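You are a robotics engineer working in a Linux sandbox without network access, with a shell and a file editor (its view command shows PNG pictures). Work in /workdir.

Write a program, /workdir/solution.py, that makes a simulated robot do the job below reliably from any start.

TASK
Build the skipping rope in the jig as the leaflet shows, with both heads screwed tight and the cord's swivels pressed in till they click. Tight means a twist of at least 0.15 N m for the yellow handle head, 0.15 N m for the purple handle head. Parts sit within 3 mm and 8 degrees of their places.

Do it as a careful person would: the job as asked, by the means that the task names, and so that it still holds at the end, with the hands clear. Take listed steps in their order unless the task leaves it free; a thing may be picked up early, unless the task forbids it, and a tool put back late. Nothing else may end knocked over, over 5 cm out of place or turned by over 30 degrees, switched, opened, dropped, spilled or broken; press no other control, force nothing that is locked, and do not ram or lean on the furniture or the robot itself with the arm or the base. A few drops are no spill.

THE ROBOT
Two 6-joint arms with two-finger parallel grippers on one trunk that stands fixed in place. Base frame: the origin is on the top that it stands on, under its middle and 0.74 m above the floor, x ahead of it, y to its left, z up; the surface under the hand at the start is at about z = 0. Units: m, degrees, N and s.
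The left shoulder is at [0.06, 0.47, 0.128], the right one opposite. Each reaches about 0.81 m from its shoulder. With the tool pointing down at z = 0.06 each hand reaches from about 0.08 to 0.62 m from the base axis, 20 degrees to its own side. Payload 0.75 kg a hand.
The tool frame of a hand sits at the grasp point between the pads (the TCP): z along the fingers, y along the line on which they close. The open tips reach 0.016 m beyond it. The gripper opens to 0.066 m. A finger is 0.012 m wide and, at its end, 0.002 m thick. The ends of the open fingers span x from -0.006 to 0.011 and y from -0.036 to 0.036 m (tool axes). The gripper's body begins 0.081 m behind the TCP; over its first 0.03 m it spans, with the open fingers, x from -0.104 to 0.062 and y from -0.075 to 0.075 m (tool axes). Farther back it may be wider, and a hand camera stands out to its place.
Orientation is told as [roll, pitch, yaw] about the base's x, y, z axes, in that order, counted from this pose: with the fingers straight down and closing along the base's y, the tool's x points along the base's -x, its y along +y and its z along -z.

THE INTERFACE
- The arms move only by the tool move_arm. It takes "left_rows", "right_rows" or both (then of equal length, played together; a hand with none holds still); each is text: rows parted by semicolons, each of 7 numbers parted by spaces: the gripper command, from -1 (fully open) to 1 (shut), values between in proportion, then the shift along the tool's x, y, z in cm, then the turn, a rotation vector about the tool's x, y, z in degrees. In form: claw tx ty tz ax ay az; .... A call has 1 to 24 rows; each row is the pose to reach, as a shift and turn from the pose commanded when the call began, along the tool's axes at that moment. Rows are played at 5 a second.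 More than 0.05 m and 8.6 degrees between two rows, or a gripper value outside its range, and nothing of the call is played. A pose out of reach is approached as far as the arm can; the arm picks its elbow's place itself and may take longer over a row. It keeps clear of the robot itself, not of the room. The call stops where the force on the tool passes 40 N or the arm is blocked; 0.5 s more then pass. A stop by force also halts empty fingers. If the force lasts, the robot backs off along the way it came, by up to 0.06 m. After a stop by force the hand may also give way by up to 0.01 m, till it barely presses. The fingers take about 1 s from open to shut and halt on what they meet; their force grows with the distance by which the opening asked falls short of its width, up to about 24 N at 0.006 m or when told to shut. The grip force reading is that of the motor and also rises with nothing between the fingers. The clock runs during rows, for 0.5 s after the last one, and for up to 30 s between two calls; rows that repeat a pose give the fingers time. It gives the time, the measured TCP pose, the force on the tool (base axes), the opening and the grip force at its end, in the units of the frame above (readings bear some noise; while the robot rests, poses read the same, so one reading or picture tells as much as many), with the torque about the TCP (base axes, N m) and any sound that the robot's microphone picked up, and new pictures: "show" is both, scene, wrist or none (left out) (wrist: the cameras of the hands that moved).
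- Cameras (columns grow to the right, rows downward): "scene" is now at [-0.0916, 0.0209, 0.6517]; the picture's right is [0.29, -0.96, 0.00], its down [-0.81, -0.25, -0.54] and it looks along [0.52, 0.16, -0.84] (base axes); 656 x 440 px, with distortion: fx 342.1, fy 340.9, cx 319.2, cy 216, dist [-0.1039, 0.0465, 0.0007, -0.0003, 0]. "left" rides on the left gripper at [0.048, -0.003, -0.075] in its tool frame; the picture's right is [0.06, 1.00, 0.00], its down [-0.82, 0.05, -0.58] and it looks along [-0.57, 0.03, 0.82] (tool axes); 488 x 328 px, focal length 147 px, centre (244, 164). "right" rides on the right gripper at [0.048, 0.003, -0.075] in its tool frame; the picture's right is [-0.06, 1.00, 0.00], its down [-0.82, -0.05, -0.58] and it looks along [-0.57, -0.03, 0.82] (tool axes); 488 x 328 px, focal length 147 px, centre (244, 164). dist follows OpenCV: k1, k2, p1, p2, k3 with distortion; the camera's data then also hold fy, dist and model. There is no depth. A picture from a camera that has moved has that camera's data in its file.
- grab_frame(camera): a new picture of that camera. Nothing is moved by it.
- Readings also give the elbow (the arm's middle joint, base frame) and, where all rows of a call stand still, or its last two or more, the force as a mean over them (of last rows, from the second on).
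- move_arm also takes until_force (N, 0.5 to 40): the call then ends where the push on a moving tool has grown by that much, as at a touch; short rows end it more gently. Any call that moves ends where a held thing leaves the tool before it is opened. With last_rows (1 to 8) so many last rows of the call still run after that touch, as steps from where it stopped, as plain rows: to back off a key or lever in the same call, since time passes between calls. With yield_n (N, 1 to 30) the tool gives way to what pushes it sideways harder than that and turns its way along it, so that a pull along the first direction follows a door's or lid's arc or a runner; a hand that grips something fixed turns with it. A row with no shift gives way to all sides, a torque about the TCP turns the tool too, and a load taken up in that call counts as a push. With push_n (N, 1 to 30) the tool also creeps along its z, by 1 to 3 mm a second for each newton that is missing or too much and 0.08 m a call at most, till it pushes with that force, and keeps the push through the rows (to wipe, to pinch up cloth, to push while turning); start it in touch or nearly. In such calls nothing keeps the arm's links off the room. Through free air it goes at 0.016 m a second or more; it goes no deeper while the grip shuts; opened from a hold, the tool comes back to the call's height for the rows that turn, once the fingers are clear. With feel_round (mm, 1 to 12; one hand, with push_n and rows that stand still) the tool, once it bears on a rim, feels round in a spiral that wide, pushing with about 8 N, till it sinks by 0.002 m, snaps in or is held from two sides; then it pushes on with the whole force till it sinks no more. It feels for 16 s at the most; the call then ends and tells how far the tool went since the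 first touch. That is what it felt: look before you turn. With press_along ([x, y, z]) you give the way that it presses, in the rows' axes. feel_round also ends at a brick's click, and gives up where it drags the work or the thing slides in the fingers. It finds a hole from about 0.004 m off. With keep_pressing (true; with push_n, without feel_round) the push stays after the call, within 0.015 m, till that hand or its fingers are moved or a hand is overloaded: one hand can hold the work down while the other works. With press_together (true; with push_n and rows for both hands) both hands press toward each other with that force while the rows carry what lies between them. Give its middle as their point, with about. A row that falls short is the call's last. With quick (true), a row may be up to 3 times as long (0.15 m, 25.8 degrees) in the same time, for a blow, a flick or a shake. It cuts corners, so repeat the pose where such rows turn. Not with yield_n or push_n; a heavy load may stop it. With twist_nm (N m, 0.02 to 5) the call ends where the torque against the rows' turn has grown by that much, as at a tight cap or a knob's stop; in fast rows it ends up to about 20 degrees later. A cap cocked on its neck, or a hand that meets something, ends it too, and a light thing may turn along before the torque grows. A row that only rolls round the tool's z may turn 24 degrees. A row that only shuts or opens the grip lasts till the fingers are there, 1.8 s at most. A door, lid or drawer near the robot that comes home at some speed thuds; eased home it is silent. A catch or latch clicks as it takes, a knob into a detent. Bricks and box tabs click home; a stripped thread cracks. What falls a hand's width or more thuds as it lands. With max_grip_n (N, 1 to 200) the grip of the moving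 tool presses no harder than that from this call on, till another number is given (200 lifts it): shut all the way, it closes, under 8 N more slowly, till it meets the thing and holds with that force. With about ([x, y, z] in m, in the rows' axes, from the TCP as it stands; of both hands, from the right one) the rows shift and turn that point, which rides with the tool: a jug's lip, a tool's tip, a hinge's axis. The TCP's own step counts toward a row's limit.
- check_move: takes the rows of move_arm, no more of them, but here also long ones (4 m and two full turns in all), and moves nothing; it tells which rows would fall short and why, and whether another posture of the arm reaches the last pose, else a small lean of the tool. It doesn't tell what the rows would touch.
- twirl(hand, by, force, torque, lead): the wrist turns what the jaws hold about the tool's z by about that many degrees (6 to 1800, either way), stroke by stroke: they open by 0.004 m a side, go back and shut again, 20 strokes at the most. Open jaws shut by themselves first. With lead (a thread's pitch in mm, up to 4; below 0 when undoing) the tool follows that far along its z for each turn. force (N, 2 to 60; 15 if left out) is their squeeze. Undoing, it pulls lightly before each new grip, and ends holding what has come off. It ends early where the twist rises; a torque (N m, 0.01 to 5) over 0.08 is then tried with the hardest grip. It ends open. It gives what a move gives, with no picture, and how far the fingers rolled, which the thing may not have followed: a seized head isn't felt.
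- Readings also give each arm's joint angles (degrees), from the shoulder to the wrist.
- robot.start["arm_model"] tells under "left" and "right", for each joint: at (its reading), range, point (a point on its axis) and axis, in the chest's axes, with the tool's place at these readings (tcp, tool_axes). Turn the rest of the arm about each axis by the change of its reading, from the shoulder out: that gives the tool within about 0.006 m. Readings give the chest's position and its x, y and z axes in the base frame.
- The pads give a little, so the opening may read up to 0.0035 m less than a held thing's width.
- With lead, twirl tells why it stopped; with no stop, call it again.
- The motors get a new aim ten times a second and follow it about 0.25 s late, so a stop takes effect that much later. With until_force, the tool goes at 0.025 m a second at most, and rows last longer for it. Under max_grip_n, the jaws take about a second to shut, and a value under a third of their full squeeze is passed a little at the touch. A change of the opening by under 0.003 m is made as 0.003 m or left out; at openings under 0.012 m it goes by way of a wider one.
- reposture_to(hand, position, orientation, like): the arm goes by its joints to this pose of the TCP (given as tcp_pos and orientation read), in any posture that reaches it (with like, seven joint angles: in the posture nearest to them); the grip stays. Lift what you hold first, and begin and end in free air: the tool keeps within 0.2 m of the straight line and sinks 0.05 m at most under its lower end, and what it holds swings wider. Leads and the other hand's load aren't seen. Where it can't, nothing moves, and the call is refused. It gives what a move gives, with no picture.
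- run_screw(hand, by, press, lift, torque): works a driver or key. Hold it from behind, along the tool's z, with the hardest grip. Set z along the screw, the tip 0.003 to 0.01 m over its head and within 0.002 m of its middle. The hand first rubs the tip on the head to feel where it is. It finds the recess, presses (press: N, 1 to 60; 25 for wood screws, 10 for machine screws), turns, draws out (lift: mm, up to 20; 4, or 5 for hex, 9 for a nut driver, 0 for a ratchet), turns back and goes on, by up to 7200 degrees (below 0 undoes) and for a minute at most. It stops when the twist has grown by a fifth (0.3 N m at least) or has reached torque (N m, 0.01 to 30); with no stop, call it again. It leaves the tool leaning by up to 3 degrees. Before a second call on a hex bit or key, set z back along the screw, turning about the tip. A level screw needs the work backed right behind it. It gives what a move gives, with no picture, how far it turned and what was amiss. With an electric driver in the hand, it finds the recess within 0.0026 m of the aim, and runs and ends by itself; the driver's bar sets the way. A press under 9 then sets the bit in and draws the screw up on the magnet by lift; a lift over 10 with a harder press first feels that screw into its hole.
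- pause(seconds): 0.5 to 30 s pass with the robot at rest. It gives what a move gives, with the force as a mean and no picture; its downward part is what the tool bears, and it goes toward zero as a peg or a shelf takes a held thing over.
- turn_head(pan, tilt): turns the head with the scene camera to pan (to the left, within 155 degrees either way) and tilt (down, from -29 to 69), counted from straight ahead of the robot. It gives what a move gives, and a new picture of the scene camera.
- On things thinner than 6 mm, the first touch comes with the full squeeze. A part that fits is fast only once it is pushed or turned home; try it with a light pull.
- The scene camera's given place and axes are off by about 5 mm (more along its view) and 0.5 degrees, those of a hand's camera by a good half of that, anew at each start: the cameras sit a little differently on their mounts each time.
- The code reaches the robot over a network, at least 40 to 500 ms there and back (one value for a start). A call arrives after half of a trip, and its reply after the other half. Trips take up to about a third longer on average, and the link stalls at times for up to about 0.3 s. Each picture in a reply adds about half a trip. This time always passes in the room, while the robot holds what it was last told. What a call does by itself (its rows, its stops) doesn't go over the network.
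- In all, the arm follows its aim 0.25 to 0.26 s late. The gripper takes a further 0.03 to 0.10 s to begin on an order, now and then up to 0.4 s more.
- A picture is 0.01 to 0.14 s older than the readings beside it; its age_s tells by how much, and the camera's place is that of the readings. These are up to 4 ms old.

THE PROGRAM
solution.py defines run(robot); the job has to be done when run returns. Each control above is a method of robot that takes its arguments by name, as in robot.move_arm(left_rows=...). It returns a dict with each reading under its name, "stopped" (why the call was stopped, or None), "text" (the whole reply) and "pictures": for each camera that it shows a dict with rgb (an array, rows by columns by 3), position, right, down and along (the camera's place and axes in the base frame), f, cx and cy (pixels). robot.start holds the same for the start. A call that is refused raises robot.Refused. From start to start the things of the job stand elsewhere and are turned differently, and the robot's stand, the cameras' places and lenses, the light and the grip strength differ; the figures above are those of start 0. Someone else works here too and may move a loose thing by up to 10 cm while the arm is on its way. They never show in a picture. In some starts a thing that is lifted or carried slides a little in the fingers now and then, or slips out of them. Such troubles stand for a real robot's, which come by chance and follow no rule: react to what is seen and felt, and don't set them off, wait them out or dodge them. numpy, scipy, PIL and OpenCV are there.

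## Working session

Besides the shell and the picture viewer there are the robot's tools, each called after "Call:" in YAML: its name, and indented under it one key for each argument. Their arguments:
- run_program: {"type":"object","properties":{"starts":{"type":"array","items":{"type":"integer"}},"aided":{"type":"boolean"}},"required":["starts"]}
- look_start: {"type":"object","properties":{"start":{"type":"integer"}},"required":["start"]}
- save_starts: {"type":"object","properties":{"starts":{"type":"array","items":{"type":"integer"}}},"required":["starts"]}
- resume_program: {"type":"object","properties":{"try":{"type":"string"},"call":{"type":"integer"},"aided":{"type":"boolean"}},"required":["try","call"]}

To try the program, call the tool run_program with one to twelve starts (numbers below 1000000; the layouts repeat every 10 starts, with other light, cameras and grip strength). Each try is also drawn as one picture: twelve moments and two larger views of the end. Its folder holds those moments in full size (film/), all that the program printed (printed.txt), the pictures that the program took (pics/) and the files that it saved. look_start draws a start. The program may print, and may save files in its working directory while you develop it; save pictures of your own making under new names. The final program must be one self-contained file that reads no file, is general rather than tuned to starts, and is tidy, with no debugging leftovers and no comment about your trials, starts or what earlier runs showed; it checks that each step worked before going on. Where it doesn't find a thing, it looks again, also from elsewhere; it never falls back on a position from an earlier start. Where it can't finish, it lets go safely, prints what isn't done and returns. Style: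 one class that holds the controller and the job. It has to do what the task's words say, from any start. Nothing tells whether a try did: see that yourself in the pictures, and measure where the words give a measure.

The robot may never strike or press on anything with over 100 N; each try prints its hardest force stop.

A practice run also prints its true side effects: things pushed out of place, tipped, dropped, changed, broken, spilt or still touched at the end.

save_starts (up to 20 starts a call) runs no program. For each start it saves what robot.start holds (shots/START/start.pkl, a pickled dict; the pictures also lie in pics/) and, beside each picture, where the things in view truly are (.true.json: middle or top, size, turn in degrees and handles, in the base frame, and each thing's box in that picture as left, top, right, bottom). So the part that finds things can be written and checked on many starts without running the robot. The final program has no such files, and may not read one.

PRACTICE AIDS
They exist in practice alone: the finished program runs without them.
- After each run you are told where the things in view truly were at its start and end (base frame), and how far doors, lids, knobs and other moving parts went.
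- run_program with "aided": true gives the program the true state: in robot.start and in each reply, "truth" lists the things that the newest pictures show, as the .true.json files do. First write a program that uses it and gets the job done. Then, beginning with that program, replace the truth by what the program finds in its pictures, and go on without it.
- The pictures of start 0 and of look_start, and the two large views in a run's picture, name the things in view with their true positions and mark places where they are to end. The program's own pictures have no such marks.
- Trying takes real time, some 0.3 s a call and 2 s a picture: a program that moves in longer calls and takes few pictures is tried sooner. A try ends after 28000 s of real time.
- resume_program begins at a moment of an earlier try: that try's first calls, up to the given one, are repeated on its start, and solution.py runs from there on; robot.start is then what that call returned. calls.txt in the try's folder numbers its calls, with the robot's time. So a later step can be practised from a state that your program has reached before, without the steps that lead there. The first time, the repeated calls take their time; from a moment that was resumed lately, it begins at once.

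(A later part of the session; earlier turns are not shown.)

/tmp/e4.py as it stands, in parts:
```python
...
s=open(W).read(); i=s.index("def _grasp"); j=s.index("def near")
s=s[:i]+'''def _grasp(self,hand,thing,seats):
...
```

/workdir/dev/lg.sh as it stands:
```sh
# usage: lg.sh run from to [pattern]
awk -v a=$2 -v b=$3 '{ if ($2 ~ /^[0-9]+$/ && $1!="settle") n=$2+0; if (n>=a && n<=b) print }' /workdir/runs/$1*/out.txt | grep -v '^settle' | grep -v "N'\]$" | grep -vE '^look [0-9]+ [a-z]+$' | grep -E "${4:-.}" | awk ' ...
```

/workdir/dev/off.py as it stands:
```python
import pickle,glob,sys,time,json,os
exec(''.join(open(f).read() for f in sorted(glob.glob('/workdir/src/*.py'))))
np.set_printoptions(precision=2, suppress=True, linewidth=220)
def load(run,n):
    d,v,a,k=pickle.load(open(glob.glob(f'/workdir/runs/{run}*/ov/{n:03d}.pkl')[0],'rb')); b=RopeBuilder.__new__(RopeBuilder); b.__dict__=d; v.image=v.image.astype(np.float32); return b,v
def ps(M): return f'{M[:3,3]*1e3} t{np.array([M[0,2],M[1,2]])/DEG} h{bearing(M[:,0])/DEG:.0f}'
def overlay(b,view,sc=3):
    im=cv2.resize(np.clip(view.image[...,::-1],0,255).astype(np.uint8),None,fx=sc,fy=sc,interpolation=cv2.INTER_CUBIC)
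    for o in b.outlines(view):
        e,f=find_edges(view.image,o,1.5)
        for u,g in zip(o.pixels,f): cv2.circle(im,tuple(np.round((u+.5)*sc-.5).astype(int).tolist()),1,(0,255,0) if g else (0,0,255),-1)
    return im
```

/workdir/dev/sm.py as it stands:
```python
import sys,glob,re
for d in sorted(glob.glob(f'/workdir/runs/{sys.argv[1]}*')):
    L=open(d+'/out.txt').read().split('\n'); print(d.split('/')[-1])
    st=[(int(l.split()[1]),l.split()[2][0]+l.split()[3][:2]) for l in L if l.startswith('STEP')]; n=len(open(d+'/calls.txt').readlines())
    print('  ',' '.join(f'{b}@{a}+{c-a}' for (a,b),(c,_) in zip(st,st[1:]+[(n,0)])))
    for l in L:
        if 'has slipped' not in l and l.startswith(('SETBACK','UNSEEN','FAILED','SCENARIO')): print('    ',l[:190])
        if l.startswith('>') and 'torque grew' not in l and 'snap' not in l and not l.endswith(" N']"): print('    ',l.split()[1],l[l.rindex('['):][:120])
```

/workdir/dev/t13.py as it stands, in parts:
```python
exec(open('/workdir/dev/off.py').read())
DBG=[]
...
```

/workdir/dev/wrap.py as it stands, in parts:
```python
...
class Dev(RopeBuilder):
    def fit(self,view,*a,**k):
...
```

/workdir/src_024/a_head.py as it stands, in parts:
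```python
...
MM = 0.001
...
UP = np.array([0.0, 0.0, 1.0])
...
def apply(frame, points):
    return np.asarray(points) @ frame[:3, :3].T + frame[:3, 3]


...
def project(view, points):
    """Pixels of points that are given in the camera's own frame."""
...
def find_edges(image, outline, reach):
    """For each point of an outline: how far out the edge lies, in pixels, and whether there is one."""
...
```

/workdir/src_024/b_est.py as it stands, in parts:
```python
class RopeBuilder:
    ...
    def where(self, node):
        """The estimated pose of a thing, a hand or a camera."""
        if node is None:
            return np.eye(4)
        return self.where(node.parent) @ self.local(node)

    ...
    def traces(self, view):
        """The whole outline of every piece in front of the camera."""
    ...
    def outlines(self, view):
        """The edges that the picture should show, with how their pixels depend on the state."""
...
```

Call:
run_program:
  starts: [60,61,62,63,64,65,66,67,68,69]
  aided: true

```text
start 60: the program ran to its end; ended at 3528 s after 2266 calls; force stops 0; side effects: none; picture: runs/024_start60/film.png
truly, at the start (base frame, m): yellow handle core middle [0.171, -0.078, 0.072], turned -57.0 degrees; purple handle core middle [0.138, -0.027, 0.072], turned -57.0 degrees; purple foam ring middle [0.187, 0.432, 0.009], turned -127.0 degrees; yellow foam ring middle [0.25, 0.513, 0.009], turned -87.0 degrees; purple foam ring middle [0.321, 0.307, 0.009], turned -94.0 degrees; yellow foam ring middle [0.387, 0.358, 0.009], turned -58.0 degrees; yellow foam ring middle [0.245, 0.424, 0.009], turned -69.0 degrees; purple foam ring middle [0.26, 0.293, 0.009], turned -85.0 degrees; yellow foam ring middle [0.323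, 0.525, 0.009], turned -107.0 degrees; purple foam ring middle [0.5, 0.174, 0.009], turned -66.0 degrees; yellow foam ring middle [0.376, 0.503, 0.009], turned -112.0 degrees; purple foam ring middle [0.373, 0.421, 0.009], turned -108.0 degrees; skip counter middle [0.462, 0.349, 0.017], turned -67.0 degrees; yellow handle head middle [0.459, 0.294, 0.019], turned -94.0 degrees; yellow swivel middle [0.204, -0.128, 0.026], turned -57.0 degrees; purple handle head middle [0.455, 0.469, 0.019], turned -88.0 degrees
truly, at the end (base frame, m): purple foam ring middle [0.338, 0.092, 0.125], turned -167.0 degrees; yellow foam ring middle [0.338, 0.188, 0.091], turned -161.0 degrees; purple foam ring middle [0.338, 0.188, 0.04], turned -127.0 degrees; yellow foam ring middle [0.338, 0.092, 0.04], turned -94.0 degrees; yellow foam ring middle [0.338, 0.188, 0.057], turned -110.0 degrees; purple foam ring middle [0.338, 0.188, 0.074], turned -106.0 degrees; yellow foam ring middle [0.338, 0.092, 0.108], turned -167.0 degrees; purple foam ring middle [0.338, 0.092, 0.057], turned -93.0 degrees; yellow foam ring middle [0.338, 0.092, 0.074], turned -175.0 degrees; purple foam ring middle [0.338, 0.092, 0.091], turned -155.0 degrees; skip counter middle [0.338, 0.188, 0.117], turned -91.0 degrees; yellow handle head middle [0.338, 0.188, 0.153], turned 148.0 degrees; yellow swivel middle [0.338, 0.188, 0.178], turned -85.0 degrees; purple handle head middle [0.338, 0.092, 0.153], turned 146.0 degrees; purple swivel middle [0.338, 0.092, 0.178], turned -98.0 degrees; blue score bar middle [0.253, -0.405, 0.013], turned -90.0 degrees
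The skipping rope is built.

start 61: the program ran to its end; ended at 1500 s after 1037 calls; force stops 0; side effects: none; picture: runs/024_start61/film.png
truly, at the start (base frame, m): yellow handle core middle [0.194, -0.056, 0.072], turned -129.0 degrees; purple handle core middle [0.231, -0.009, 0.072], turned -129.0 degrees; purple foam ring middle [0.219, 0.41, 0.009], turned -97.0 degrees; yellow foam ring middle [0.252, 0.494, 0.009], turned -121.0 degrees; purple foam ring middle [0.388, 0.205, 0.009], turned -127.0 degrees; yellow foam ring middle [0.287, 0.3, 0.009], turned -88.0 degrees; yellow foam ring middle [0.459, 0.387, 0.009], turned -57.0 degrees; purple foam ring middle [0.181, 0.328, 0.009], turned -78.0 degrees; yellow foam ring middle [0.346, 0.566, 0.009], turned -81.0 degrees; purple foam ring middle [0.29, 0.248, 0.009], turned -69.0 degrees; yellow foam ring middle [0.37, 0.407, 0.009], turned -128.0 degrees; purple foam ring middle [0.357, 0.345, 0.009], turned -99.0 degrees; skip counter middle [0.458, 0.307, 0.017], turned -121.0 degrees; yellow handle head middle [0.501, 0.249, 0.019], turned -73.0 degrees; yellow swivel middle [0.156, -0.103, 0.026], turned -129.0 degrees; purple handle head middle [0.431, 0.516, 0.019], turned -93.0 degrees
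truly, at the end (base frame, m): purple foam ring middle [0.338, 0.092, 0.125], turned -130.0 degrees; yellow foam ring middle [0.337, 0.188, 0.091], turned -180.0 degrees; purple foam ring middle [0.338, 0.189, 0.04], turned -167.0 degrees; yellow foam ring middle [0.337, 0.092, 0.04], turned -102.0 degrees; yellow foam ring middle [0.337, 0.092, 0.074], turned 40.0 degrees; purple foam ring middle [0.337, 0.092, 0.091], turned -87.0 degrees; yellow foam ring middle [0.337, 0.092, 0.108], turned -160.0 degrees; purple foam ring middle [0.337, 0.092, 0.057], turned -32.0 degrees; yellow foam ring middle [0.338, 0.189, 0.057], turned -162.0 degrees; purple foam ring middle [0.338, 0.189, 0.074], turned -122.0 degrees; skip counter middle [0.337, 0.188, 0.117], turned -91.0 degrees; yellow handle head middle [0.338, 0.188, 0.153], turned 106.0 degrees; yellow swivel middle [0.338, 0.188, 0.178], turned -91.0 degrees; purple handle head middle [0.338, 0.092, 0.153], turned -148.0 degrees; purple swivel middle [0.338, 0.092, 0.178], turned -92.0 degrees; blue score bar middle [0.253, -0.405, 0.013], turned -90.0 degrees
The skipping rope is built.

start 62: the program ran to its end; ended at 1274 s after 998 calls; force stops 0; side effects: none; picture: runs/024_start62/film.png
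truly, at the start (base frame, m): yellow handle core middle [0.182, -0.1, 0.072], turned -114.0 degrees; purple handle core middle [0.207, -0.045, 0.072], turned -114.0 degrees; purple foam ring middle [0.2, 0.507, 0.009], turned -68.0 degrees; yellow foam ring middle [0.259, 0.549, 0.009], turned -108.0 degrees; purple foam ring middle [0.196, 0.234, 0.009], turned -69.0 degrees; yellow foam ring middle [0.457, 0.242, 0.009], turned -104.0 degrees; yellow foam ring middle [0.269, 0.299, 0.009], turned -94.0 degrees; purple foam ring middle [0.214, 0.341, 0.009], turned -66.0 degrees; yellow foam ring middle [0.446, 0.571, 0.009], turned -67.0 degrees; purple foam ring middle [0.412, 0.308, 0.009], turned -101.0 degrees; yellow foam ring middle [0.369, 0.362, 0.009], turned -58.0 degrees; purple foam ring middle [0.36, 0.307, 0.009], turned -94.0 degrees; skip counter middle [0.424, 0.361, 0.017], turned -91.0 degrees; yellow handle head middle [0.379, 0.239, 0.019], turned -66.0 degrees; yellow swivel middle [0.158, -0.155, 0.026], turned -114.0 degrees; purple handle head middle [0.437, 0.493, 0.019], turned -99.0 degrees
truly, at the end (base frame, m): purple foam ring middle [0.338, 0.092, 0.125], turned -136.0 degrees; yellow foam ring middle [0.337, 0.188, 0.091], turned -177.0 degrees; purple foam ring middle [0.338, 0.092, 0.057], turned -57.0 degrees; yellow foam ring middle [0.338, 0.092, 0.04], turned -136.0 degrees; yellow foam ring middle [0.338, 0.188, 0.057], turned -118.0 degrees; purple foam ring middle [0.338, 0.092, 0.091], turned -94.0 degrees; yellow foam ring middle [0.338, 0.092, 0.108], turned 99.0 degrees; purple foam ring middle [0.338, 0.188, 0.074], turned -68.0 degrees; yellow foam ring middle [0.337, 0.092, 0.074], turned -96.0 degrees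; purple foam ring middle [0.337, 0.188, 0.04], turned -95.0 degrees; skip counter middle [0.338, 0.188, 0.117], turned -88.0 degrees; yellow handle head middle [0.338, 0.188, 0.153], turned -47.0 degrees; yellow swivel middle [0.338, 0.188, 0.178], turned -91.0 degrees; purple handle head middle [0.338, 0.092, 0.153], turned 121.0 degrees; purple swivel middle [0.338, 0.092, 0.178], turned -86.0 degrees; blue score bar middle [0.253, -0.405, 0.013], turned -90.0 degrees
The skipping rope is built.

start 63: the program ran to its end; ended at 1470 s after 1048 calls; force stops 0; side effects: none; picture: runs/024_start63/film.png
truly, at the start (base frame, m): yellow handle core middle [0.289, -0.131, 0.072], turned -94.0 degrees; purple handle core middle [0.294, -0.071, 0.072], turned -94.0 degrees; purple foam ring middle [0.283, 0.486, 0.009], turned -87.0 degrees; yellow foam ring middle [0.361, 0.574, 0.009], turned -87.0 degrees; purple foam ring middle [0.234, 0.233, 0.009], turned -109.0 degrees; yellow foam ring middle [0.276, 0.305, 0.009], turned -66.0 degrees; yellow foam ring middle [0.356, 0.361, 0.009], turned -98.0 degrees; purple foam ring middle [0.238, 0.376, 0.009], turned -76.0 degrees; yellow foam ring middle [0.19, 0.574, 0.009], turned -84.0 degrees; purple foam ring middle [0.339, 0.294, 0.009], turned -101.0 degrees; yellow foam ring middle [0.384, 0.466, 0.009], turned -56.0 degrees; purple foam ring middle [0.326, 0.428, 0.009], turned -57.0 degrees; skip counter middle [0.446, 0.398, 0.017], turned -61.0 degrees; yellow handle head middle [0.455, 0.221, 0.019], turned -115.0 degrees; yellow swivel middle [0.285, -0.191, 0.026], turned -94.0 degrees; purple handle head middle [0.451, 0.506, 0.019], turned -64.0 degrees
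truly, at the end (base frame, m): purple foam ring middle [0.338, 0.091, 0.125], turned -156.0 degrees; yellow foam ring middle [0.337, 0.188, 0.091], turned -157.0 degrees; purple foam ring middle [0.338, 0.091, 0.057], turned -112.0 degrees; yellow foam ring middle [0.338, 0.092, 0.04], turned -88.0 degrees; yellow foam ring middle [0.338, 0.189, 0.057], turned -121.0 degrees; purple foam ring middle [0.338, 0.189, 0.074], turned -91.0 degrees; yellow foam ring middle [0.338, 0.091, 0.108], turned 177.0 degrees; purple foam ring middle [0.337, 0.188, 0.04], turned -120.0 degrees; yellow foam ring middle [0.338, 0.091, 0.074], turned -118.0 degrees; purple foam ring middle [0.338, 0.091, 0.091], turned -102.0 degrees; skip counter middle [0.337, 0.188, 0.117], turned -88.0 degrees; yellow handle head middle [0.338, 0.188, 0.153], turned 6.0 degrees; yellow swivel middle [0.338, 0.188, 0.178], turned -88.0 degrees; purple handle head middle [0.338, 0.092, 0.153], turned 142.0 degrees; purple swivel middle [0.338, 0.092, 0.178], turned -84.0 degrees; blue score bar middle [0.253, -0.405, 0.013], turned -90.0 degrees
The skipping rope is built.

start 64: the program ran to its end; ended at 1462 s after 1117 calls; force stops 0; side effects: none; picture: runs/024_start64/film.png
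truly, at the start (base frame, m): yellow handle core middle [0.317, -0.108, 0.072], turned -78.0 degrees; purple handle core middle [0.305, -0.049, 0.072], turned -78.0 degrees; purple foam ring middle [0.313, 0.483, 0.009], turned -117.0 degrees; yellow foam ring middle [0.242, 0.524, 0.009], turned -69.0 degrees; purple foam ring middle [0.282, 0.194, 0.009], turned -127.0 degrees; yellow foam ring middle [0.422, 0.245, 0.009], turned -95.0 degrees; yellow foam ring middle [0.353, 0.39, 0.009], turned -111.0 degrees; purple foam ring middle [0.29, 0.286, 0.009], turned -111.0 degrees; yellow foam ring middle [0.386, 0.558, 0.009], turned -63.0 degrees; purple foam ring middle [0.363, 0.311, 0.009], turned -73.0 degrees; yellow foam ring middle [0.471, 0.496, 0.009], turned -114.0 degrees; purple foam ring middle [0.233, 0.323, 0.009], turned -115.0 degrees; skip counter middle [0.468, 0.436, 0.017], turned -99.0 degrees; yellow handle head middle [0.531, 0.184, 0.019], turned -57.0 degrees; yellow swivel middle [0.329, -0.167, 0.026], turned -78.0 degrees; purple handle head middle [0.443, 0.337, 0.019], turned -62.0 degrees
truly, at the end (base frame, m): purple foam ring middle [0.338, 0.092, 0.125], turned 176.0 degrees; yellow foam ring middle [0.338, 0.189, 0.091], turned -128.0 degrees; purple foam ring middle [0.338, 0.188, 0.04], turned 24.0 degrees; yellow foam ring middle [0.338, 0.092, 0.04], turned -124.0 degrees; yellow foam ring middle [0.338, 0.188, 0.057], turned -153.0 degrees; purple foam ring middle [0.338, 0.092, 0.057], turned -127.0 degrees; yellow foam ring middle [0.337, 0.092, 0.108], turned -139.0 degrees; purple foam ring middle [0.338, 0.188, 0.074], turned -88.0 degrees; yellow foam ring middle [0.337, 0.092, 0.074], turned -109.0 degrees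; purple foam ring middle [0.338, 0.092, 0.091], turned -126.0 degrees; skip counter middle [0.338, 0.188, 0.117], turned -94.0 degrees; yellow handle head middle [0.338, 0.188, 0.153], turned 81.0 degrees; yellow swivel middle [0.338, 0.188, 0.178], turned -88.0 degrees; purple handle head middle [0.338, 0.092, 0.153], turned -9.0 degrees; purple swivel middle [0.338, 0.092, 0.178], turned -95.0 degrees; blue score bar middle [0.253, -0.405, 0.013], turned -90.0 degrees
The skipping rope is built.

start 65: the program ran to its end; ended at 1355 s after 977 calls; force stops 0; side effects: none; picture: runs/024_start65/film.png
truly, at the start (base frame, m): yellow handle core middle [0.273, -0.12, 0.072], turned -66.0 degrees; purple handle core middle [0.248, -0.066, 0.072], turned -66.0 degrees; purple foam ring middle [0.248, 0.513, 0.009], turned -100.0 degrees; yellow foam ring middle [0.467, 0.515, 0.009], turned -97.0 degrees; purple foam ring middle [0.209, 0.217, 0.009], turned -92.0 degrees; yellow foam ring middle [0.265, 0.31, 0.009], turned -123.0 degrees; yellow foam ring middle [0.373, 0.369, 0.009], turned -116.0 degrees; purple foam ring middle [0.252, 0.4, 0.009], turned -64.0 degrees; yellow foam ring middle [0.335, 0.57, 0.009], turned -87.0 degrees; purple foam ring middle [0.295, 0.254, 0.009], turned -95.0 degrees; yellow foam ring middle [0.34, 0.498, 0.009], turned -106.0 degrees; purple foam ring middle [0.185, 0.429, 0.009], turned -108.0 degrees; skip counter middle [0.455, 0.39, 0.017], turned -93.0 degrees; yellow handle head middle [0.415, 0.222, 0.019], turned -78.0 degrees; yellow swivel middle [0.297, -0.175, 0.026], turned -66.0 degrees; purple handle head middle [0.44, 0.45, 0.019], turned -128.0 degrees
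truly, at the end (base frame, m): purple foam ring middle [0.338, 0.092, 0.125], turned -167.0 degrees; yellow foam ring middle [0.338, 0.188, 0.091], turned 56.0 degrees; purple foam ring middle [0.338, 0.092, 0.057], turned -91.0 degrees; yellow foam ring middle [0.338, 0.092, 0.04], turned -136.0 degrees; yellow foam ring middle [0.338, 0.188, 0.057], turned -149.0 degrees; purple foam ring middle [0.338, 0.188, 0.074], turned -94.0 degrees; yellow foam ring middle [0.338, 0.092, 0.108], turned -167.0 degrees; purple foam ring middle [0.338, 0.188, 0.04], turned -120.0 degrees; yellow foam ring middle [0.338, 0.092, 0.074], turned -164.0 degrees; purple foam ring middle [0.338, 0.092, 0.091], turned -148.0 degrees; skip counter middle [0.338, 0.188, 0.117], turned -92.0 degrees; yellow handle head middle [0.338, 0.188, 0.153], turned 42.0 degrees; yellow swivel middle [0.338, 0.188, 0.178], turned -79.0 degrees; purple handle head middle [0.338, 0.092, 0.153], turned 40.0 degrees; purple swivel middle [0.338, 0.092, 0.178], turned -90.0 degrees; blue score bar middle [0.253, -0.405, 0.013], turned -90.0 degrees
The skipping rope is built.

start 66: the program ran to its end; ended at 1856 s after 1115 calls; force stops 0; side effects: none; picture: runs/024_start66/film.png
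truly, at the start (base frame, m): yellow handle core middle [0.316, -0.128, 0.072], turned -100.0 degrees; purple handle core middle [0.326, -0.069, 0.072], turned -100.0 degrees; purple foam ring middle [0.178, 0.423, 0.009], turned -66.0 degrees; yellow foam ring middle [0.439, 0.536, 0.009], turned -88.0 degrees; purple foam ring middle [0.389, 0.197, 0.009], turned -86.0 degrees; yellow foam ring middle [0.383, 0.367, 0.009], turned -101.0 degrees; yellow foam ring middle [0.436, 0.398, 0.009], turned -115.0 degrees; purple foam ring middle [0.274, 0.322, 0.009], turned -79.0 degrees; yellow foam ring middle [0.271, 0.478, 0.009], turned -59.0 degrees; purple foam ring middle [0.285, 0.241, 0.009], turned -87.0 degrees; yellow foam ring middle [0.38, 0.477, 0.009], turned -99.0 degrees; purple foam ring middle [0.319, 0.409, 0.009], turned -94.0 degrees; skip counter middle [0.446, 0.311, 0.017], turned -88.0 degrees; yellow handle head middle [0.539, 0.199, 0.019], turned -101.0 degrees; yellow swivel middle [0.306, -0.187, 0.026], turned -100.0 degrees; purple handle head middle [0.455, 0.463, 0.019], turned -106.0 degrees
truly, at the end (base frame, m): purple foam ring middle [0.337, 0.092, 0.125], turned -119.0 degrees; yellow foam ring middle [0.337, 0.092, 0.108], turned 131.0 degrees; purple foam ring middle [0.337, 0.188, 0.04], turned -127.0 degrees; yellow foam ring middle [0.338, 0.092, 0.04], turned -128.0 degrees; yellow foam ring middle [0.338, 0.188, 0.057], turned 146.0 degrees; purple foam ring middle [0.337, 0.188, 0.074], turned -99.0 degrees; yellow foam ring middle [0.337, 0.188, 0.091], turned -111.0 degrees; purple foam ring middle [0.337, 0.092, 0.057], turned -130.0 degrees; yellow foam ring middle [0.337, 0.092, 0.074], turned -163.0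 degrees; purple foam ring middle [0.337, 0.092, 0.091], turned -139.0 degrees; skip counter middle [0.337, 0.188, 0.117], turned -93.0 degrees; yellow handle head middle [0.338, 0.188, 0.153], turned 69.0 degrees; yellow swivel middle [0.338, 0.188, 0.178], turned -89.0 degrees; purple handle head middle [0.338, 0.092, 0.153], turned 93.0 degrees; purple swivel middle [0.338, 0.092, 0.178], turned -87.0 degrees; blue score bar middle [0.253, -0.405, 0.013], turned -90.0 degrees
The skipping rope is built.

start 67: the program ran to its end; ended at 1506 s after 1035 calls; force stops 0; side effects: none; picture: runs/024_start67/film.png
truly, at the start (base frame, m): yellow handle core middle [0.168, -0.106, 0.072], turned -96.0 degrees; purple handle core middle [0.174, -0.046, 0.072], turned -96.0 degrees; purple foam ring middle [0.437, 0.519, 0.009], turned -119.0 degrees; yellow foam ring middle [0.383, 0.569, 0.009], turned -107.0 degrees; purple foam ring middle [0.201, 0.267, 0.009], turned -83.0 degrees; yellow foam ring middle [0.265, 0.253, 0.009], turned -64.0 degrees; yellow foam ring middle [0.271, 0.309, 0.009], turned -87.0 degrees; purple foam ring middle [0.181, 0.316, 0.009], turned -93.0 degrees; yellow foam ring middle [0.243, 0.587, 0.009], turned -94.0 degrees; purple foam ring middle [0.331, 0.285, 0.009], turned -87.0 degrees; yellow foam ring middle [0.25, 0.374, 0.009], turned -116.0 degrees; purple foam ring middle [0.186, 0.396, 0.009], turned -69.0 degrees; skip counter middle [0.426, 0.367, 0.017], turned -115.0 degrees; yellow handle head middle [0.434, 0.262, 0.019], turned -114.0 degrees; yellow swivel middle [0.161, -0.165, 0.026], turned -96.0 degrees; purple handle head middle [0.47, 0.465, 0.019], turned -85.0 degrees
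truly, at the end (base frame, m): purple foam ring middle [0.338, 0.092, 0.125], turned 88.0 degrees; yellow foam ring middle [0.338, 0.189, 0.091], turned -172.0 degrees; purple foam ring middle [0.338, 0.092, 0.057], turned -91.0 degrees; yellow foam ring middle [0.337, 0.091, 0.04], turned -56.0 degrees; yellow foam ring middle [0.338, 0.189, 0.057], turned -87.0 degrees; purple foam ring middle [0.338, 0.188, 0.074], turned -87.0 degrees; yellow foam ring middle [0.339, 0.092, 0.108], turned 179.0 degrees; purple foam ring middle [0.338, 0.189, 0.04], turned -98.0 degrees; yellow foam ring middle [0.337, 0.092, 0.074], turned -142.0 degrees; purple foam ring middle [0.338, 0.092, 0.091], turned -92.0 degrees; skip counter middle [0.338, 0.189, 0.117], turned -90.0 degrees; yellow handle head middle [0.338, 0.188, 0.153], turned 15.0 degrees; yellow swivel middle [0.338, 0.188, 0.178], turned -90.0 degrees; purple handle head middle [0.338, 0.092, 0.153], turned 148.0 degrees; purple swivel middle [0.338, 0.092, 0.178], turned -89.0 degrees; blue score bar middle [0.253, -0.405, 0.013], turned -90.0 degrees
The skipping rope is built.

start 68: the program ran to its end; ended at 1457 s after 1157 calls; force stops 0; side effects: none; picture: runs/024_start68/film.png
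truly, at the start (base frame, m): yellow handle core middle [0.292, -0.102, 0.072], turned -92.0 degrees; purple handle core middle [0.294, -0.042, 0.072], turned -92.0 degrees; purple foam ring middle [0.195, 0.508, 0.009], turned -107.0 degrees; yellow foam ring middle [0.266, 0.476, 0.009], turned -101.0 degrees; purple foam ring middle [0.179, 0.195, 0.009], turned -50.0 degrees; yellow foam ring middle [0.217, 0.251, 0.009], turned -61.0 degrees; yellow foam ring middle [0.226, 0.305, 0.009], turned -107.0 degrees; purple foam ring middle [0.334, 0.406, 0.009], turned -89.0 degrees; yellow foam ring middle [0.291, 0.603, 0.009], turned -103.0 degrees; purple foam ring middle [0.352, 0.209, 0.009], turned -82.0 degrees; yellow foam ring middle [0.319, 0.533, 0.009], turned -82.0 degrees; purple foam ring middle [0.375, 0.349, 0.009], turned -68.0 degrees; skip counter middle [0.428, 0.362, 0.017], turned -85.0 degrees; yellow handle head middle [0.425, 0.303, 0.019], turned -85.0 degrees; yellow swivel middle [0.29, -0.162, 0.026], turned -92.0 degrees; purple handle head middle [0.388, 0.475, 0.019], turned -81.0 degrees
truly, at the end (base frame, m): purple handle core middle [0.288, 0.092, 0.076], turned -90.0 degrees; purple foam ring middle [0.288, 0.092, 0.125], turned 179.0 degrees; yellow foam ring middle [0.288, 0.092, 0.074], turned -171.0 degrees; purple foam ring middle [0.288, 0.092, 0.057], turned -55.0 degrees; yellow foam ring middle [0.289, 0.092, 0.04], turned -61.0 degrees; yellow foam ring middle [0.288, 0.188, 0.057], turned -130.0 degrees; purple foam ring middle [0.288, 0.092, 0.091], turned -138.0 degrees; yellow foam ring middle [0.288, 0.092, 0.108], turned 169.0 degrees; purple foam ring middle [0.287, 0.189, 0.04], turned -128.0 degrees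; yellow foam ring middle [0.287, 0.188, 0.091], turned -154.0 degrees; purple foam ring middle [0.288, 0.189, 0.074], turned -170.0 degrees; skip counter middle [0.287, 0.188, 0.117], turned -86.0 degrees; yellow handle head middle [0.288, 0.188, 0.153], turned 163.0 degrees; yellow swivel middle [0.288, 0.188, 0.178], turned -88.0 degrees; purple handle head middle [0.288, 0.092, 0.153], turned -135.0 degrees; purple swivel middle [0.288, 0.092, 0.178], turned -83.0 degrees
The skipping rope is built.

start 69: the program ran to its end; ended at 1375 s after 985 calls; force stops 0; side effects: none; picture: runs/024_start69/film.png
truly, at the start (base frame, m): yellow handle core middle [0.184, -0.09, 0.072], turned -114.0 degrees; purple handle core middle [0.208, -0.035, 0.072], turned -114.0 degrees; purple foam ring middle [0.435, 0.377, 0.009], turned -127.0 degrees; yellow foam ring middle [0.26, 0.478, 0.009], turned -100.0 degrees; purple foam ring middle [0.449, 0.213, 0.009], turned -88.0 degrees; yellow foam ring middle [0.257, 0.286, 0.009], turned -96.0 degrees; yellow foam ring middle [0.305, 0.305, 0.009], turned -90.0 degrees; purple foam ring middle [0.225, 0.364, 0.009], turned -85.0 degrees; yellow foam ring middle [0.381, 0.577, 0.009], turned -64.0 degrees; purple foam ring middle [0.379, 0.341, 0.009], turned -101.0 degrees; yellow foam ring middle [0.389, 0.502, 0.009], turned -85.0 degrees; purple foam ring middle [0.337, 0.439, 0.009], turned -113.0 degrees; skip counter middle [0.454, 0.437, 0.017], turned -95.0 degrees; yellow handle head middle [0.437, 0.287, 0.019], turned -105.0 degrees; yellow swivel middle [0.16, -0.145, 0.026], turned -114.0 degrees; purple handle head middle [0.445, 0.497, 0.019], turned -104.0 degrees
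truly, at the end (base frame, m): purple foam ring middle [0.338, 0.092, 0.091], turned -102.0 degrees; yellow foam ring middle [0.338, 0.092, 0.074], turned -161.0 degrees; purple foam ring middle [0.338, 0.188, 0.04], turned -110.0 degrees; yellow foam ring middle [0.338, 0.092, 0.04], turned -127.0 degrees; yellow foam ring middle [0.338, 0.187, 0.057], turned -109.0 degrees; purple foam ring middle [0.338, 0.188, 0.074], turned -102.0 degrees; yellow foam ring middle [0.338, 0.091, 0.108], turned -139.0 degrees; purple foam ring middle [0.338, 0.092, 0.057], turned -131.0 degrees; yellow foam ring middle [0.338, 0.188, 0.091], turned -143.0 degrees; purple foam ring middle [0.338, 0.091, 0.125], turned -176.0 degrees; skip counter middle [0.338, 0.188, 0.117], turned -88.0 degrees; yellow handle head middle [0.338, 0.188, 0.153], turned 45.0 degrees; yellow swivel middle [0.338, 0.188, 0.178], turned -96.0 degrees; purple handle head middle [0.338, 0.092, 0.153], turned 114.0 degrees; purple swivel middle [0.338, 0.092, 0.178], turned -86.0 degrees; blue score bar middle [0.253, -0.405, 0.013], turned -90.0 degrees
The skipping rope is built.
```

```bash
cd /workdir; python3 dev/sm.py 024 | cut -c1-330
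```

```text
024_start60
   pco@26+38 yco@64+38 pri@102+49 yri@151+32 yri@183+35 pri@218+42 pri@260+35 yri@295+35 yri@330+44 pri@374+35 wco@409+33 wco@442+15 yri@457+47 pri@504+71 yhe@575+98 wco@673+5 phe@678+120 ysw@798+126 psw@924+1342
     SETBACK 1204 the purple swivel does not go into place ['press_swivel', 'enter']
     SETBACK 1482 the purple swivel does not go into place ['press_swivel', 'enter']
     SETBACK 1864 the purple swivel does not go into place ['press_swivel', 'enter']
024_start61
   pco@27+40 yco@67+51 pri@118+39 yri@157+42 yri@199+46 pri@245+54 pri@299+46 yri@345+55 yri@400+46 pri@446+49 wco@495+35 wco@530+25 yri@555+34 pri@589+42 yhe@631+90 wco@721+8 phe@729+95 ysw@824+103 psw@927+110
024_start62
   pco@26+76 yco@102+66 pri@168+34 yri@202+38 yri@240+34 pri@274+48 pri@322+34 yri@356+33 yri@389+37 pri@426+32 wco@458+41 wco@499+17 yri@516+33 pri@549+34 yhe@583+86 wco@669+7 phe@676+127 ysw@803+98 psw@901+97
     288 ['stopped in row 7 (left hand): the held thing left the tool; the commanded pose is now the measured one']
     SETBACK 288 the left hand stopped: stopped in row 7 (left hand): the held thing left the tool; the commanded pose is now the measured one ['stack', 'enter', 'travel', 'route', 'follow', 'pla
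     813 ['left hand out of reach, approached as far as the arm can: row 1 (row 1: the arm is stretched; short by 0.005 m and 1.0
     SETBACK 813 the left hand stopped: out of reach ['press_swivel', 'fetch', 'grasp', 'glide', 'route', 'follow', 'play', 'play']
024_start63
   pco@26+68 yco@94+84 pri@178+42 yri@220+62 yri@282+39 pri@321+35 pri@356+72 yri@428+44 yri@472+43 pri@515+32 wco@547+34 wco@581+16 yri@597+45 pri@642+36 yhe@678+88 wco@766+5 phe@771+91 ysw@862+62 psw@924+124
024_start64
   pco@26+62 yco@88+67 pri@155+37 yri@192+41 yri@233+48 pri@281+36 pri@317+35 yri@352+62 yri@414+40 pri@454+40 wco@494+50 wco@544+24 yri@568+40 pri@608+52 yhe@660+94 wco@754+13 phe@767+113 ysw@880+77 psw@957+160
024_start65
   pco@26+53 yco@79+69 pri@148+36 yri@184+33 yri@217+33 pri@250+33 pri@283+32 yri@315+44 yri@359+37 pri@396+69 wco@465+38 wco@503+15 yri@518+40 pri@558+34 yhe@592+87 wco@679+11 phe@690+124 ysw@814+62 psw@876+101
     819 ['left hand out of reach, approached as far as the arm can: row 12 (row 12: the arm is stretched; short by 0.011 m and 5
     SETBACK 819 the left hand stopped: out of reach ['press_swivel', 'fetch', 'grasp', 'travel', 'route', 'follow', 'play', 'play']
024_start66
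   pco@26+54 yco@80+73 pri@153+39 yri@192+33 yri@225+42 pri@267+44 pri@311+35 yri@346+37 yri@383+39 pri@422+38 wco@460+51 wco@511+13 yri@524+42 pri@566+68 yhe@634+93 wco@727+12 phe@739+129 ysw@868+118 psw@986+129
024_start67
   pco@26+73 yco@99+54 pri@153+37 yri@190+36 yri@226+35 pri@261+39 pri@300+30 yri@330+33 yri@363+48 pri@411+39 wco@450+35 wco@485+9 yri@494+41 pri@535+45 yhe@580+93 wco@673+5 phe@678+139 ysw@817+76 psw@893+142
024_start68
   pco@26+60 yco@86+97 pri@183+36 yri@219+45 yri@264+35 pri@299+65 pri@364+41 yri@405+53 yri@458+39 pri@497+33 wco@530+42 wco@572+31 yri@603+91 pri@694+70 yhe@764+107 wco@871+13 phe@884+101 ysw@985+90 psw@1075+82
024_start69
   pco@26+43 yco@69+94 pri@163+42 yri@205+46 yri@251+32 pri@283+33 pri@316+33 yri@349+99 yri@448+35 pri@483+39 wco@522+34 wco@556+17 yri@573+36 pri@609+31 yhe@640+81 wco@721+6 phe@727+105 ysw@832+65 psw@897+88
```

View /workdir/runs/024_start65/film.png

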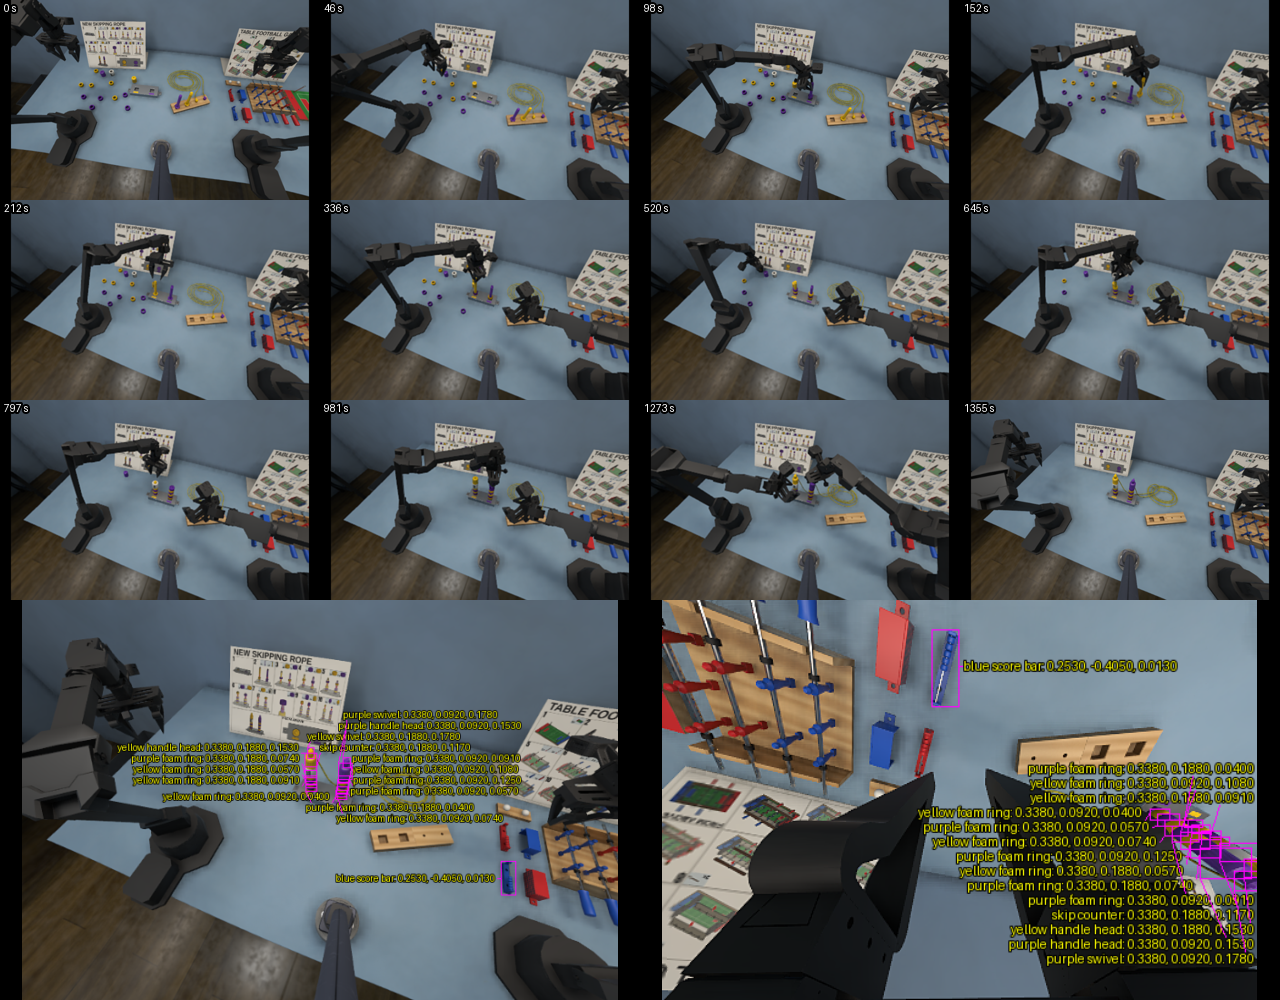

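```bash
cd /workdir && W=150 sh dev/lg.sh 024_start60 924 1210 'hovering|dip|TRUE purple sw|HELD' | awk 'NR<8 || /hovering|dip|TRUE/' | head -40; echo ...; W=150 sh dev/lg.sh 024_start60 2050 2270 'hovering|dip|TRUE purple sw|seen|snap'; tail -n 2 runs/024_start60/out.txt
```

```text
look 938 right HELD 0.8 [15. -0.4 24.9] t[-46.4 0.8] h-86
look 949 right HELD 0.8 [14.8 -0.3 25.4] t[-45.8 0.6] h-86
look 950 left HELD 0.8 [14.7 -0.3 25.6] t[-45.7 0.6] h-86
look 965 right HELD 0.8 [14.7 -0.3 25.7] t[-45.3 0.5] h-86
look 966 left HELD 0.7 [14.5 -0.3 26. ] t[-45.3 0.5] h-86
hovering purple swivel [-0.5 -0.4 5.2] at [339.8 102.4 177.2]
dip 10.2 sunk 6.2 in 7 [0.3 0.7 4.4]
hovering purple swivel [-0.5 -0.9 6.4] at [339.8 101.9 178.3]
dip 11.4 sunk 7.3 in 11 [0.6 3. 7.4]
hovering purple swivel [-0.6 -0.6 7.2] at [339.7 101. 179.1]
dip 12.2 sunk 8.2 in 14 [0.2 1.4 5.7]
hovering purple swivel [-0.5 -0.8 7.8] at [339.8 103.2 179.8]
dip 12.8 sunk 9.0 in 13 [0.8 3.5 9.6]
hovering purple swivel [-0.7 -0.4 6.6] at [340.9 102.4 178.5]
dip 11.6 sunk 7.8 in 12 [-0.2 1.8 4.7]
hovering purple swivel [-0. -1. 8.2] at [339.2 101.8 180.1]
dip 13.2 sunk 9.3 in 17 [-0.3 -0.2 5. ]
...
hovering purple swivel [ 0.3 -1.3 5.4] at [340.8 100.4 177.3]
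dip 10.4 sunk 6.4 in 9 [-1.5 -3. 4.3]
hovering purple swivel [ 0.1 -0.9 9.8] at [340.5 103.1 181.7]
dip 14.8 sunk 10.8 in 17 [ 0.7 3.5 10.3]
hovering purple swivel [ 0.1 -0.4 4.5] at [341.8 102.5 176.3]
dip 9.5 sunk 10.2 in 13 [ 0.2 -0.5 3.4]
> 2252 3501.7 move_arm right {} [0.3339, 0.0958, 0.1956] F[0.6, 2.0, 16.9] M[-0.02, -0.23, -0.03] w0.0151 g33.1 ['heard: snap']
dip 12.0 sunk 2.7 in 20 [ 0.6 2. 16.9]
seen 2258 purple swivel 1.0 0.52 [-0.1 -0. 29.1] t[ 0. -0.] h-0
seen 2263 yellow head 1.0 0.61 [ -0.3 0.3 126.8] t[ 0. -0.2] h-90
seen 2266 purple head 1.0 0.35 [ -0.2 0. 126. ] t[0.9 0.2] h-90
left [0.49, -0.02, 0.03, -3.01, -2.64, -0.27, -11.22, 6.74, 0.76, -1.15, -0.86, 3.5, -0.09, 0.07, -0.1] sd [0.18, 0.04, 0.04, 0.04, 0.04, 0.06, 1.49, 1.5, 0.14, 0.03, 0.03, 0.06, 0.01, 0.01, 0.01] [-0.3, -0.11, -0.19, 0.74, -0.32, -0.14]
right [0.23, -0.08, -0.08, 1.24, 0.04, -0.81, 6.76, 6.62, 0.69, 2.25, 1.23, 5.21, 0.35, 0.32, 0.02] sd [0.18, 0.06, 0.08, 0.05, 0.06, 0.06, 2.67, 1.5, 0.38, 0.09, 0.07, 0.16, 0.03, 0.05, 0.03] [-0.39, -0.27, -0.33, 0.66, -0.46, 0.08]
```

```bash
cd /workdir && grep -n -B8 -A8 -m1 'hovering purple swivel' runs/024_start60/out.txt | cut -c1-170; cat dev/mont.py; grep -A6 'hovering purple swivel' runs/024_start60/out.txt | grep -E 'hovering|TRUE|dip' | cut -c1-110 | head -24
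```

```text
403-settle 3 calls err [-0.6 0.3 -0.5] [ 0.1 0.8 -0.3]
404-look 938 right pswi:0.5 HELD 0.5 [16.3 -0.4 22.6] t[-46.7 0.9] h-86
405-look 938 right HELD 0.8 [15. -0.4 24.9] t[-46.4 0.8] h-86
406-look 949 right HELD 0.8 [14.8 -0.3 25.4] t[-45.8 0.6] h-86
407-look 950 left HELD 0.8 [14.7 -0.3 25.6] t[-45.7 0.6] h-86
408-settle 14 calls err [-0. -0. -0.1] [-1. -0.7 0.5]
409-look 965 right HELD 0.8 [14.7 -0.3 25.7] t[-45.3 0.5] h-86
410-look 966 left HELD 0.7 [14.5 -0.3 26. ] t[-45.3 0.5] h-86
411:hovering purple swivel [-0.5 -0.4 5.2] at [339.8 102.4 177.2]
412-TRUE purple handle core [0.338, 0.092, 0.076] -2.0 0 [0.008, 0.145]
413-TRUE purple handle head [0.338, 0.092, 0.153] 144.0 0 [0.134, 0.172]
414-dip 10.2 sunk 6.2 in 7 [0.3 0.7 4.4]
415-look 975 right HELD 0.8 [14.5 -0.2 26. ] t[-45.2 0.3] h-86
416-look 976 left HELD 0.7 [14.5 -0.2 26. ] t[-45.2 0.3] h-86
417-settle 14 calls err [ 0. -0.5 -2. ] [-0.9 -0.3 0.5]
418-look 991 right HELD 0.8 [14.5 -0.2 26. ] t[-45. 0.3] h-86
419-look 992 left HELD 0.7 [14.4 -0.2 26.1] t[-45. 0.3] h-86
import sys, cv2, numpy as np
# usage: mont.py out cols scale [crop x0,y0,x1,y1] [rot] files...
a=sys.argv[1:]; out=a[0]; cols=int(a[1]); sc=float(a[2]); a=a[3:]
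crop=None; rot=False
if a[0]=='crop': crop=list(map(int,a[1].split(','))); a=a[2:]
if a[0]=='rot': rot=True; a=a[1:]
ims=[]
for f in a:
    im=cv2.imread(f)
    if crop: im=im[crop[1]:crop[3],crop[0]:crop[2]]
    if rot: im=im[::-1,::-1].copy()
    im=cv2.resize(im,None,fx=sc,fy=sc,interpolation=cv2.INTER_CUBIC if sc>1 else cv2.INTER_AREA)
    cv2.putText(im,f.split('/')[-1][:-4],(3,14),0,.5,(0,0,255),1)
    ims.append(im)
H=max(i.shape[0] for i in ims); W=max(i.shape[1] for i in ims)
ims=[np.pad(i,((0,H-i.shape[0]),(0,W-i.shape[1]),(0,0))) for i in ims]
while len(ims)%cols: ims.append(np.zeros_like(ims[0]))
cv2.imwrite(out,np.vstack([np.hstack(ims[i:i+cols]) for i in range(0,len(ims),cols)]))
hovering purple swivel [-0.5 -0.4 5.2] at [339.8 102.4 177.2]
TRUE purple handle core [0.338, 0.092, 0.076] -2.0 0 [0.008, 0.145]
TRUE purple handle head [0.338, 0.092, 0.153] 144.0 0 [0.134, 0.172]
dip 10.2 sunk 6.2 in 7 [0.3 0.7 4.4]
hovering purple swivel [-0.5 -0.9 6.4] at [339.8 101.9 178.3]
TRUE purple handle core [0.338, 0.092, 0.076] -1.0 0 [0.008, 0.145]
TRUE purple handle head [0.338, 0.092, 0.153] 144.0 0 [0.134, 0.172]
dip 11.4 sunk 7.3 in 11 [0.6 3. 7.4]
hovering purple swivel [-0.6 -0.6 7.2] at [339.7 101. 179.1]
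TRUE purple handle core [0.338, 0.092, 0.076] -1.0 0 [0.008, 0.145]
TRUE purple handle head [0.338, 0.092, 0.153] 144.0 0 [0.134, 0.172]
dip 12.2 sunk 8.2 in 14 [0.2 1.4 5.7]
hovering purple swivel [-0.5 -0.8 7.8] at [339.8 103.2 179.8]
TRUE purple handle core [0.338, 0.092, 0.076] -1.0 0 [0.008, 0.145]
TRUE purple handle head [0.338, 0.092, 0.153] 145.0 0 [0.134, 0.172]
dip 12.8 sunk 9.0 in 13 [0.8 3.5 9.6]
hovering purple swivel [-0.7 -0.4 6.6] at [340.9 102.4 178.5]
TRUE purple handle core [0.338, 0.092, 0.076] -1.0 0 [0.008, 0.145]
TRUE purple handle head [0.338, 0.092, 0.153] 145.0 0 [0.134, 0.172]
dip 11.6 sunk 7.8 in 12 [-0.2 1.8 4.7]
hovering purple swivel [-0. -1. 8.2] at [339.2 101.8 180.1]
TRUE purple handle core [0.338, 0.092, 0.076] 0.0 0 [0.008, 0.145]
TRUE purple handle head [0.338, 0.092, 0.153] 145.0 0 [0.134, 0.172]
dip 13.2 sunk 9.3 in 17 [-0.3 -0.2 5. ]
```

```bash
cd /workdir && cat > dev/zoom.py <<'E'
exec(open('/workdir/dev/off.py').read())
# zoom.py run thingname height n...
tiles=[]
for n in map(int,sys.argv[4:]):
    b,v=load(sys.argv[1],n); b.fit(v); s=[t for t in b.things if t.name==sys.argv[2]]; s=next((t for t in s if t.parent and t.parent.kind=='hand'),s[0])
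    P=np.linalg.inv(b.where(v.camera))@b.where(s)
    c=project(v,apply(P,float(sys.argv[3])*MM*UP)); R=int(v.focal[0]*.03/P[2,3]); sc=200/R
    M=np.float32([[sc,0,(R-c[0])*sc],[0,sc,(R-c[1])*sc]])
    im=cv2.warpAffine(np.clip(v.image[...,::-1]*1.3,0,255).astype(np.uint8),M,(400,400),flags=cv2.INTER_CUBIC)
    for o in b.traces(v):
        if o.owner is s and o.tone is None:
            for u in o.pixels: cv2.circle(im,tuple(np.int32((u-c+R)*sc).tolist()),1,(255,255,0),-1)
    for o in b.outlines(v):
        e,f=find_edges(v.image,o,1.5)
        for u,g in zip(o.pixels,f): cv2.circle(im,tuple(np.int32((u-c+R)*sc).tolist()),1,(0,255,0) if g else (0,0,255),-1)
    cv2.putText(im,f'{n} {v.camera.name} s{s.support:.2f}',(3,14),0,.5,(0,0,255)); tiles.append(im)
k=min(len(tiles),3) if len(tiles)!=4 else 2
while len(tiles)%k: tiles.append(0*tiles[0])
cv2.imwrite('/workdir/v/z.png',np.vstack([np.hstack(tiles[i:i+k]) for i in range(0,len(tiles),k)]))
E
grep -E '^look (19[0-9][0-9]|22[0-9][0-9])' runs/024_start60/out.txt | tail -n 9; OMP_NUM_THREADS=1 python3 dev/zoom.py 024_start60 'purple swivel' 5 938 965 966 2218 2219 1205 2>&1 | tail -n 1
```

```text
look 2212 right HELD 0.9 [18.2 -0.1 27. ] t[-45.4 -0.2] h-86
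look 2213 left HELD 0.7 [18.2 -0.1 26.9] t[-45.5 -0.2] h-86
look 2258 right
look 2261 left
look 2262 right
look 2263 scene
look 2264 left
look 2265 right
look 2266 scene
IndexError: list index out of range
```

```bash
cd /workdir && OMP_NUM_THREADS=1 python3 dev/zoom.py 024_start60 'purple swivel' 5 965 966 2212 2213 2>&1 | tail -n 1
```

```text
(no output)
```

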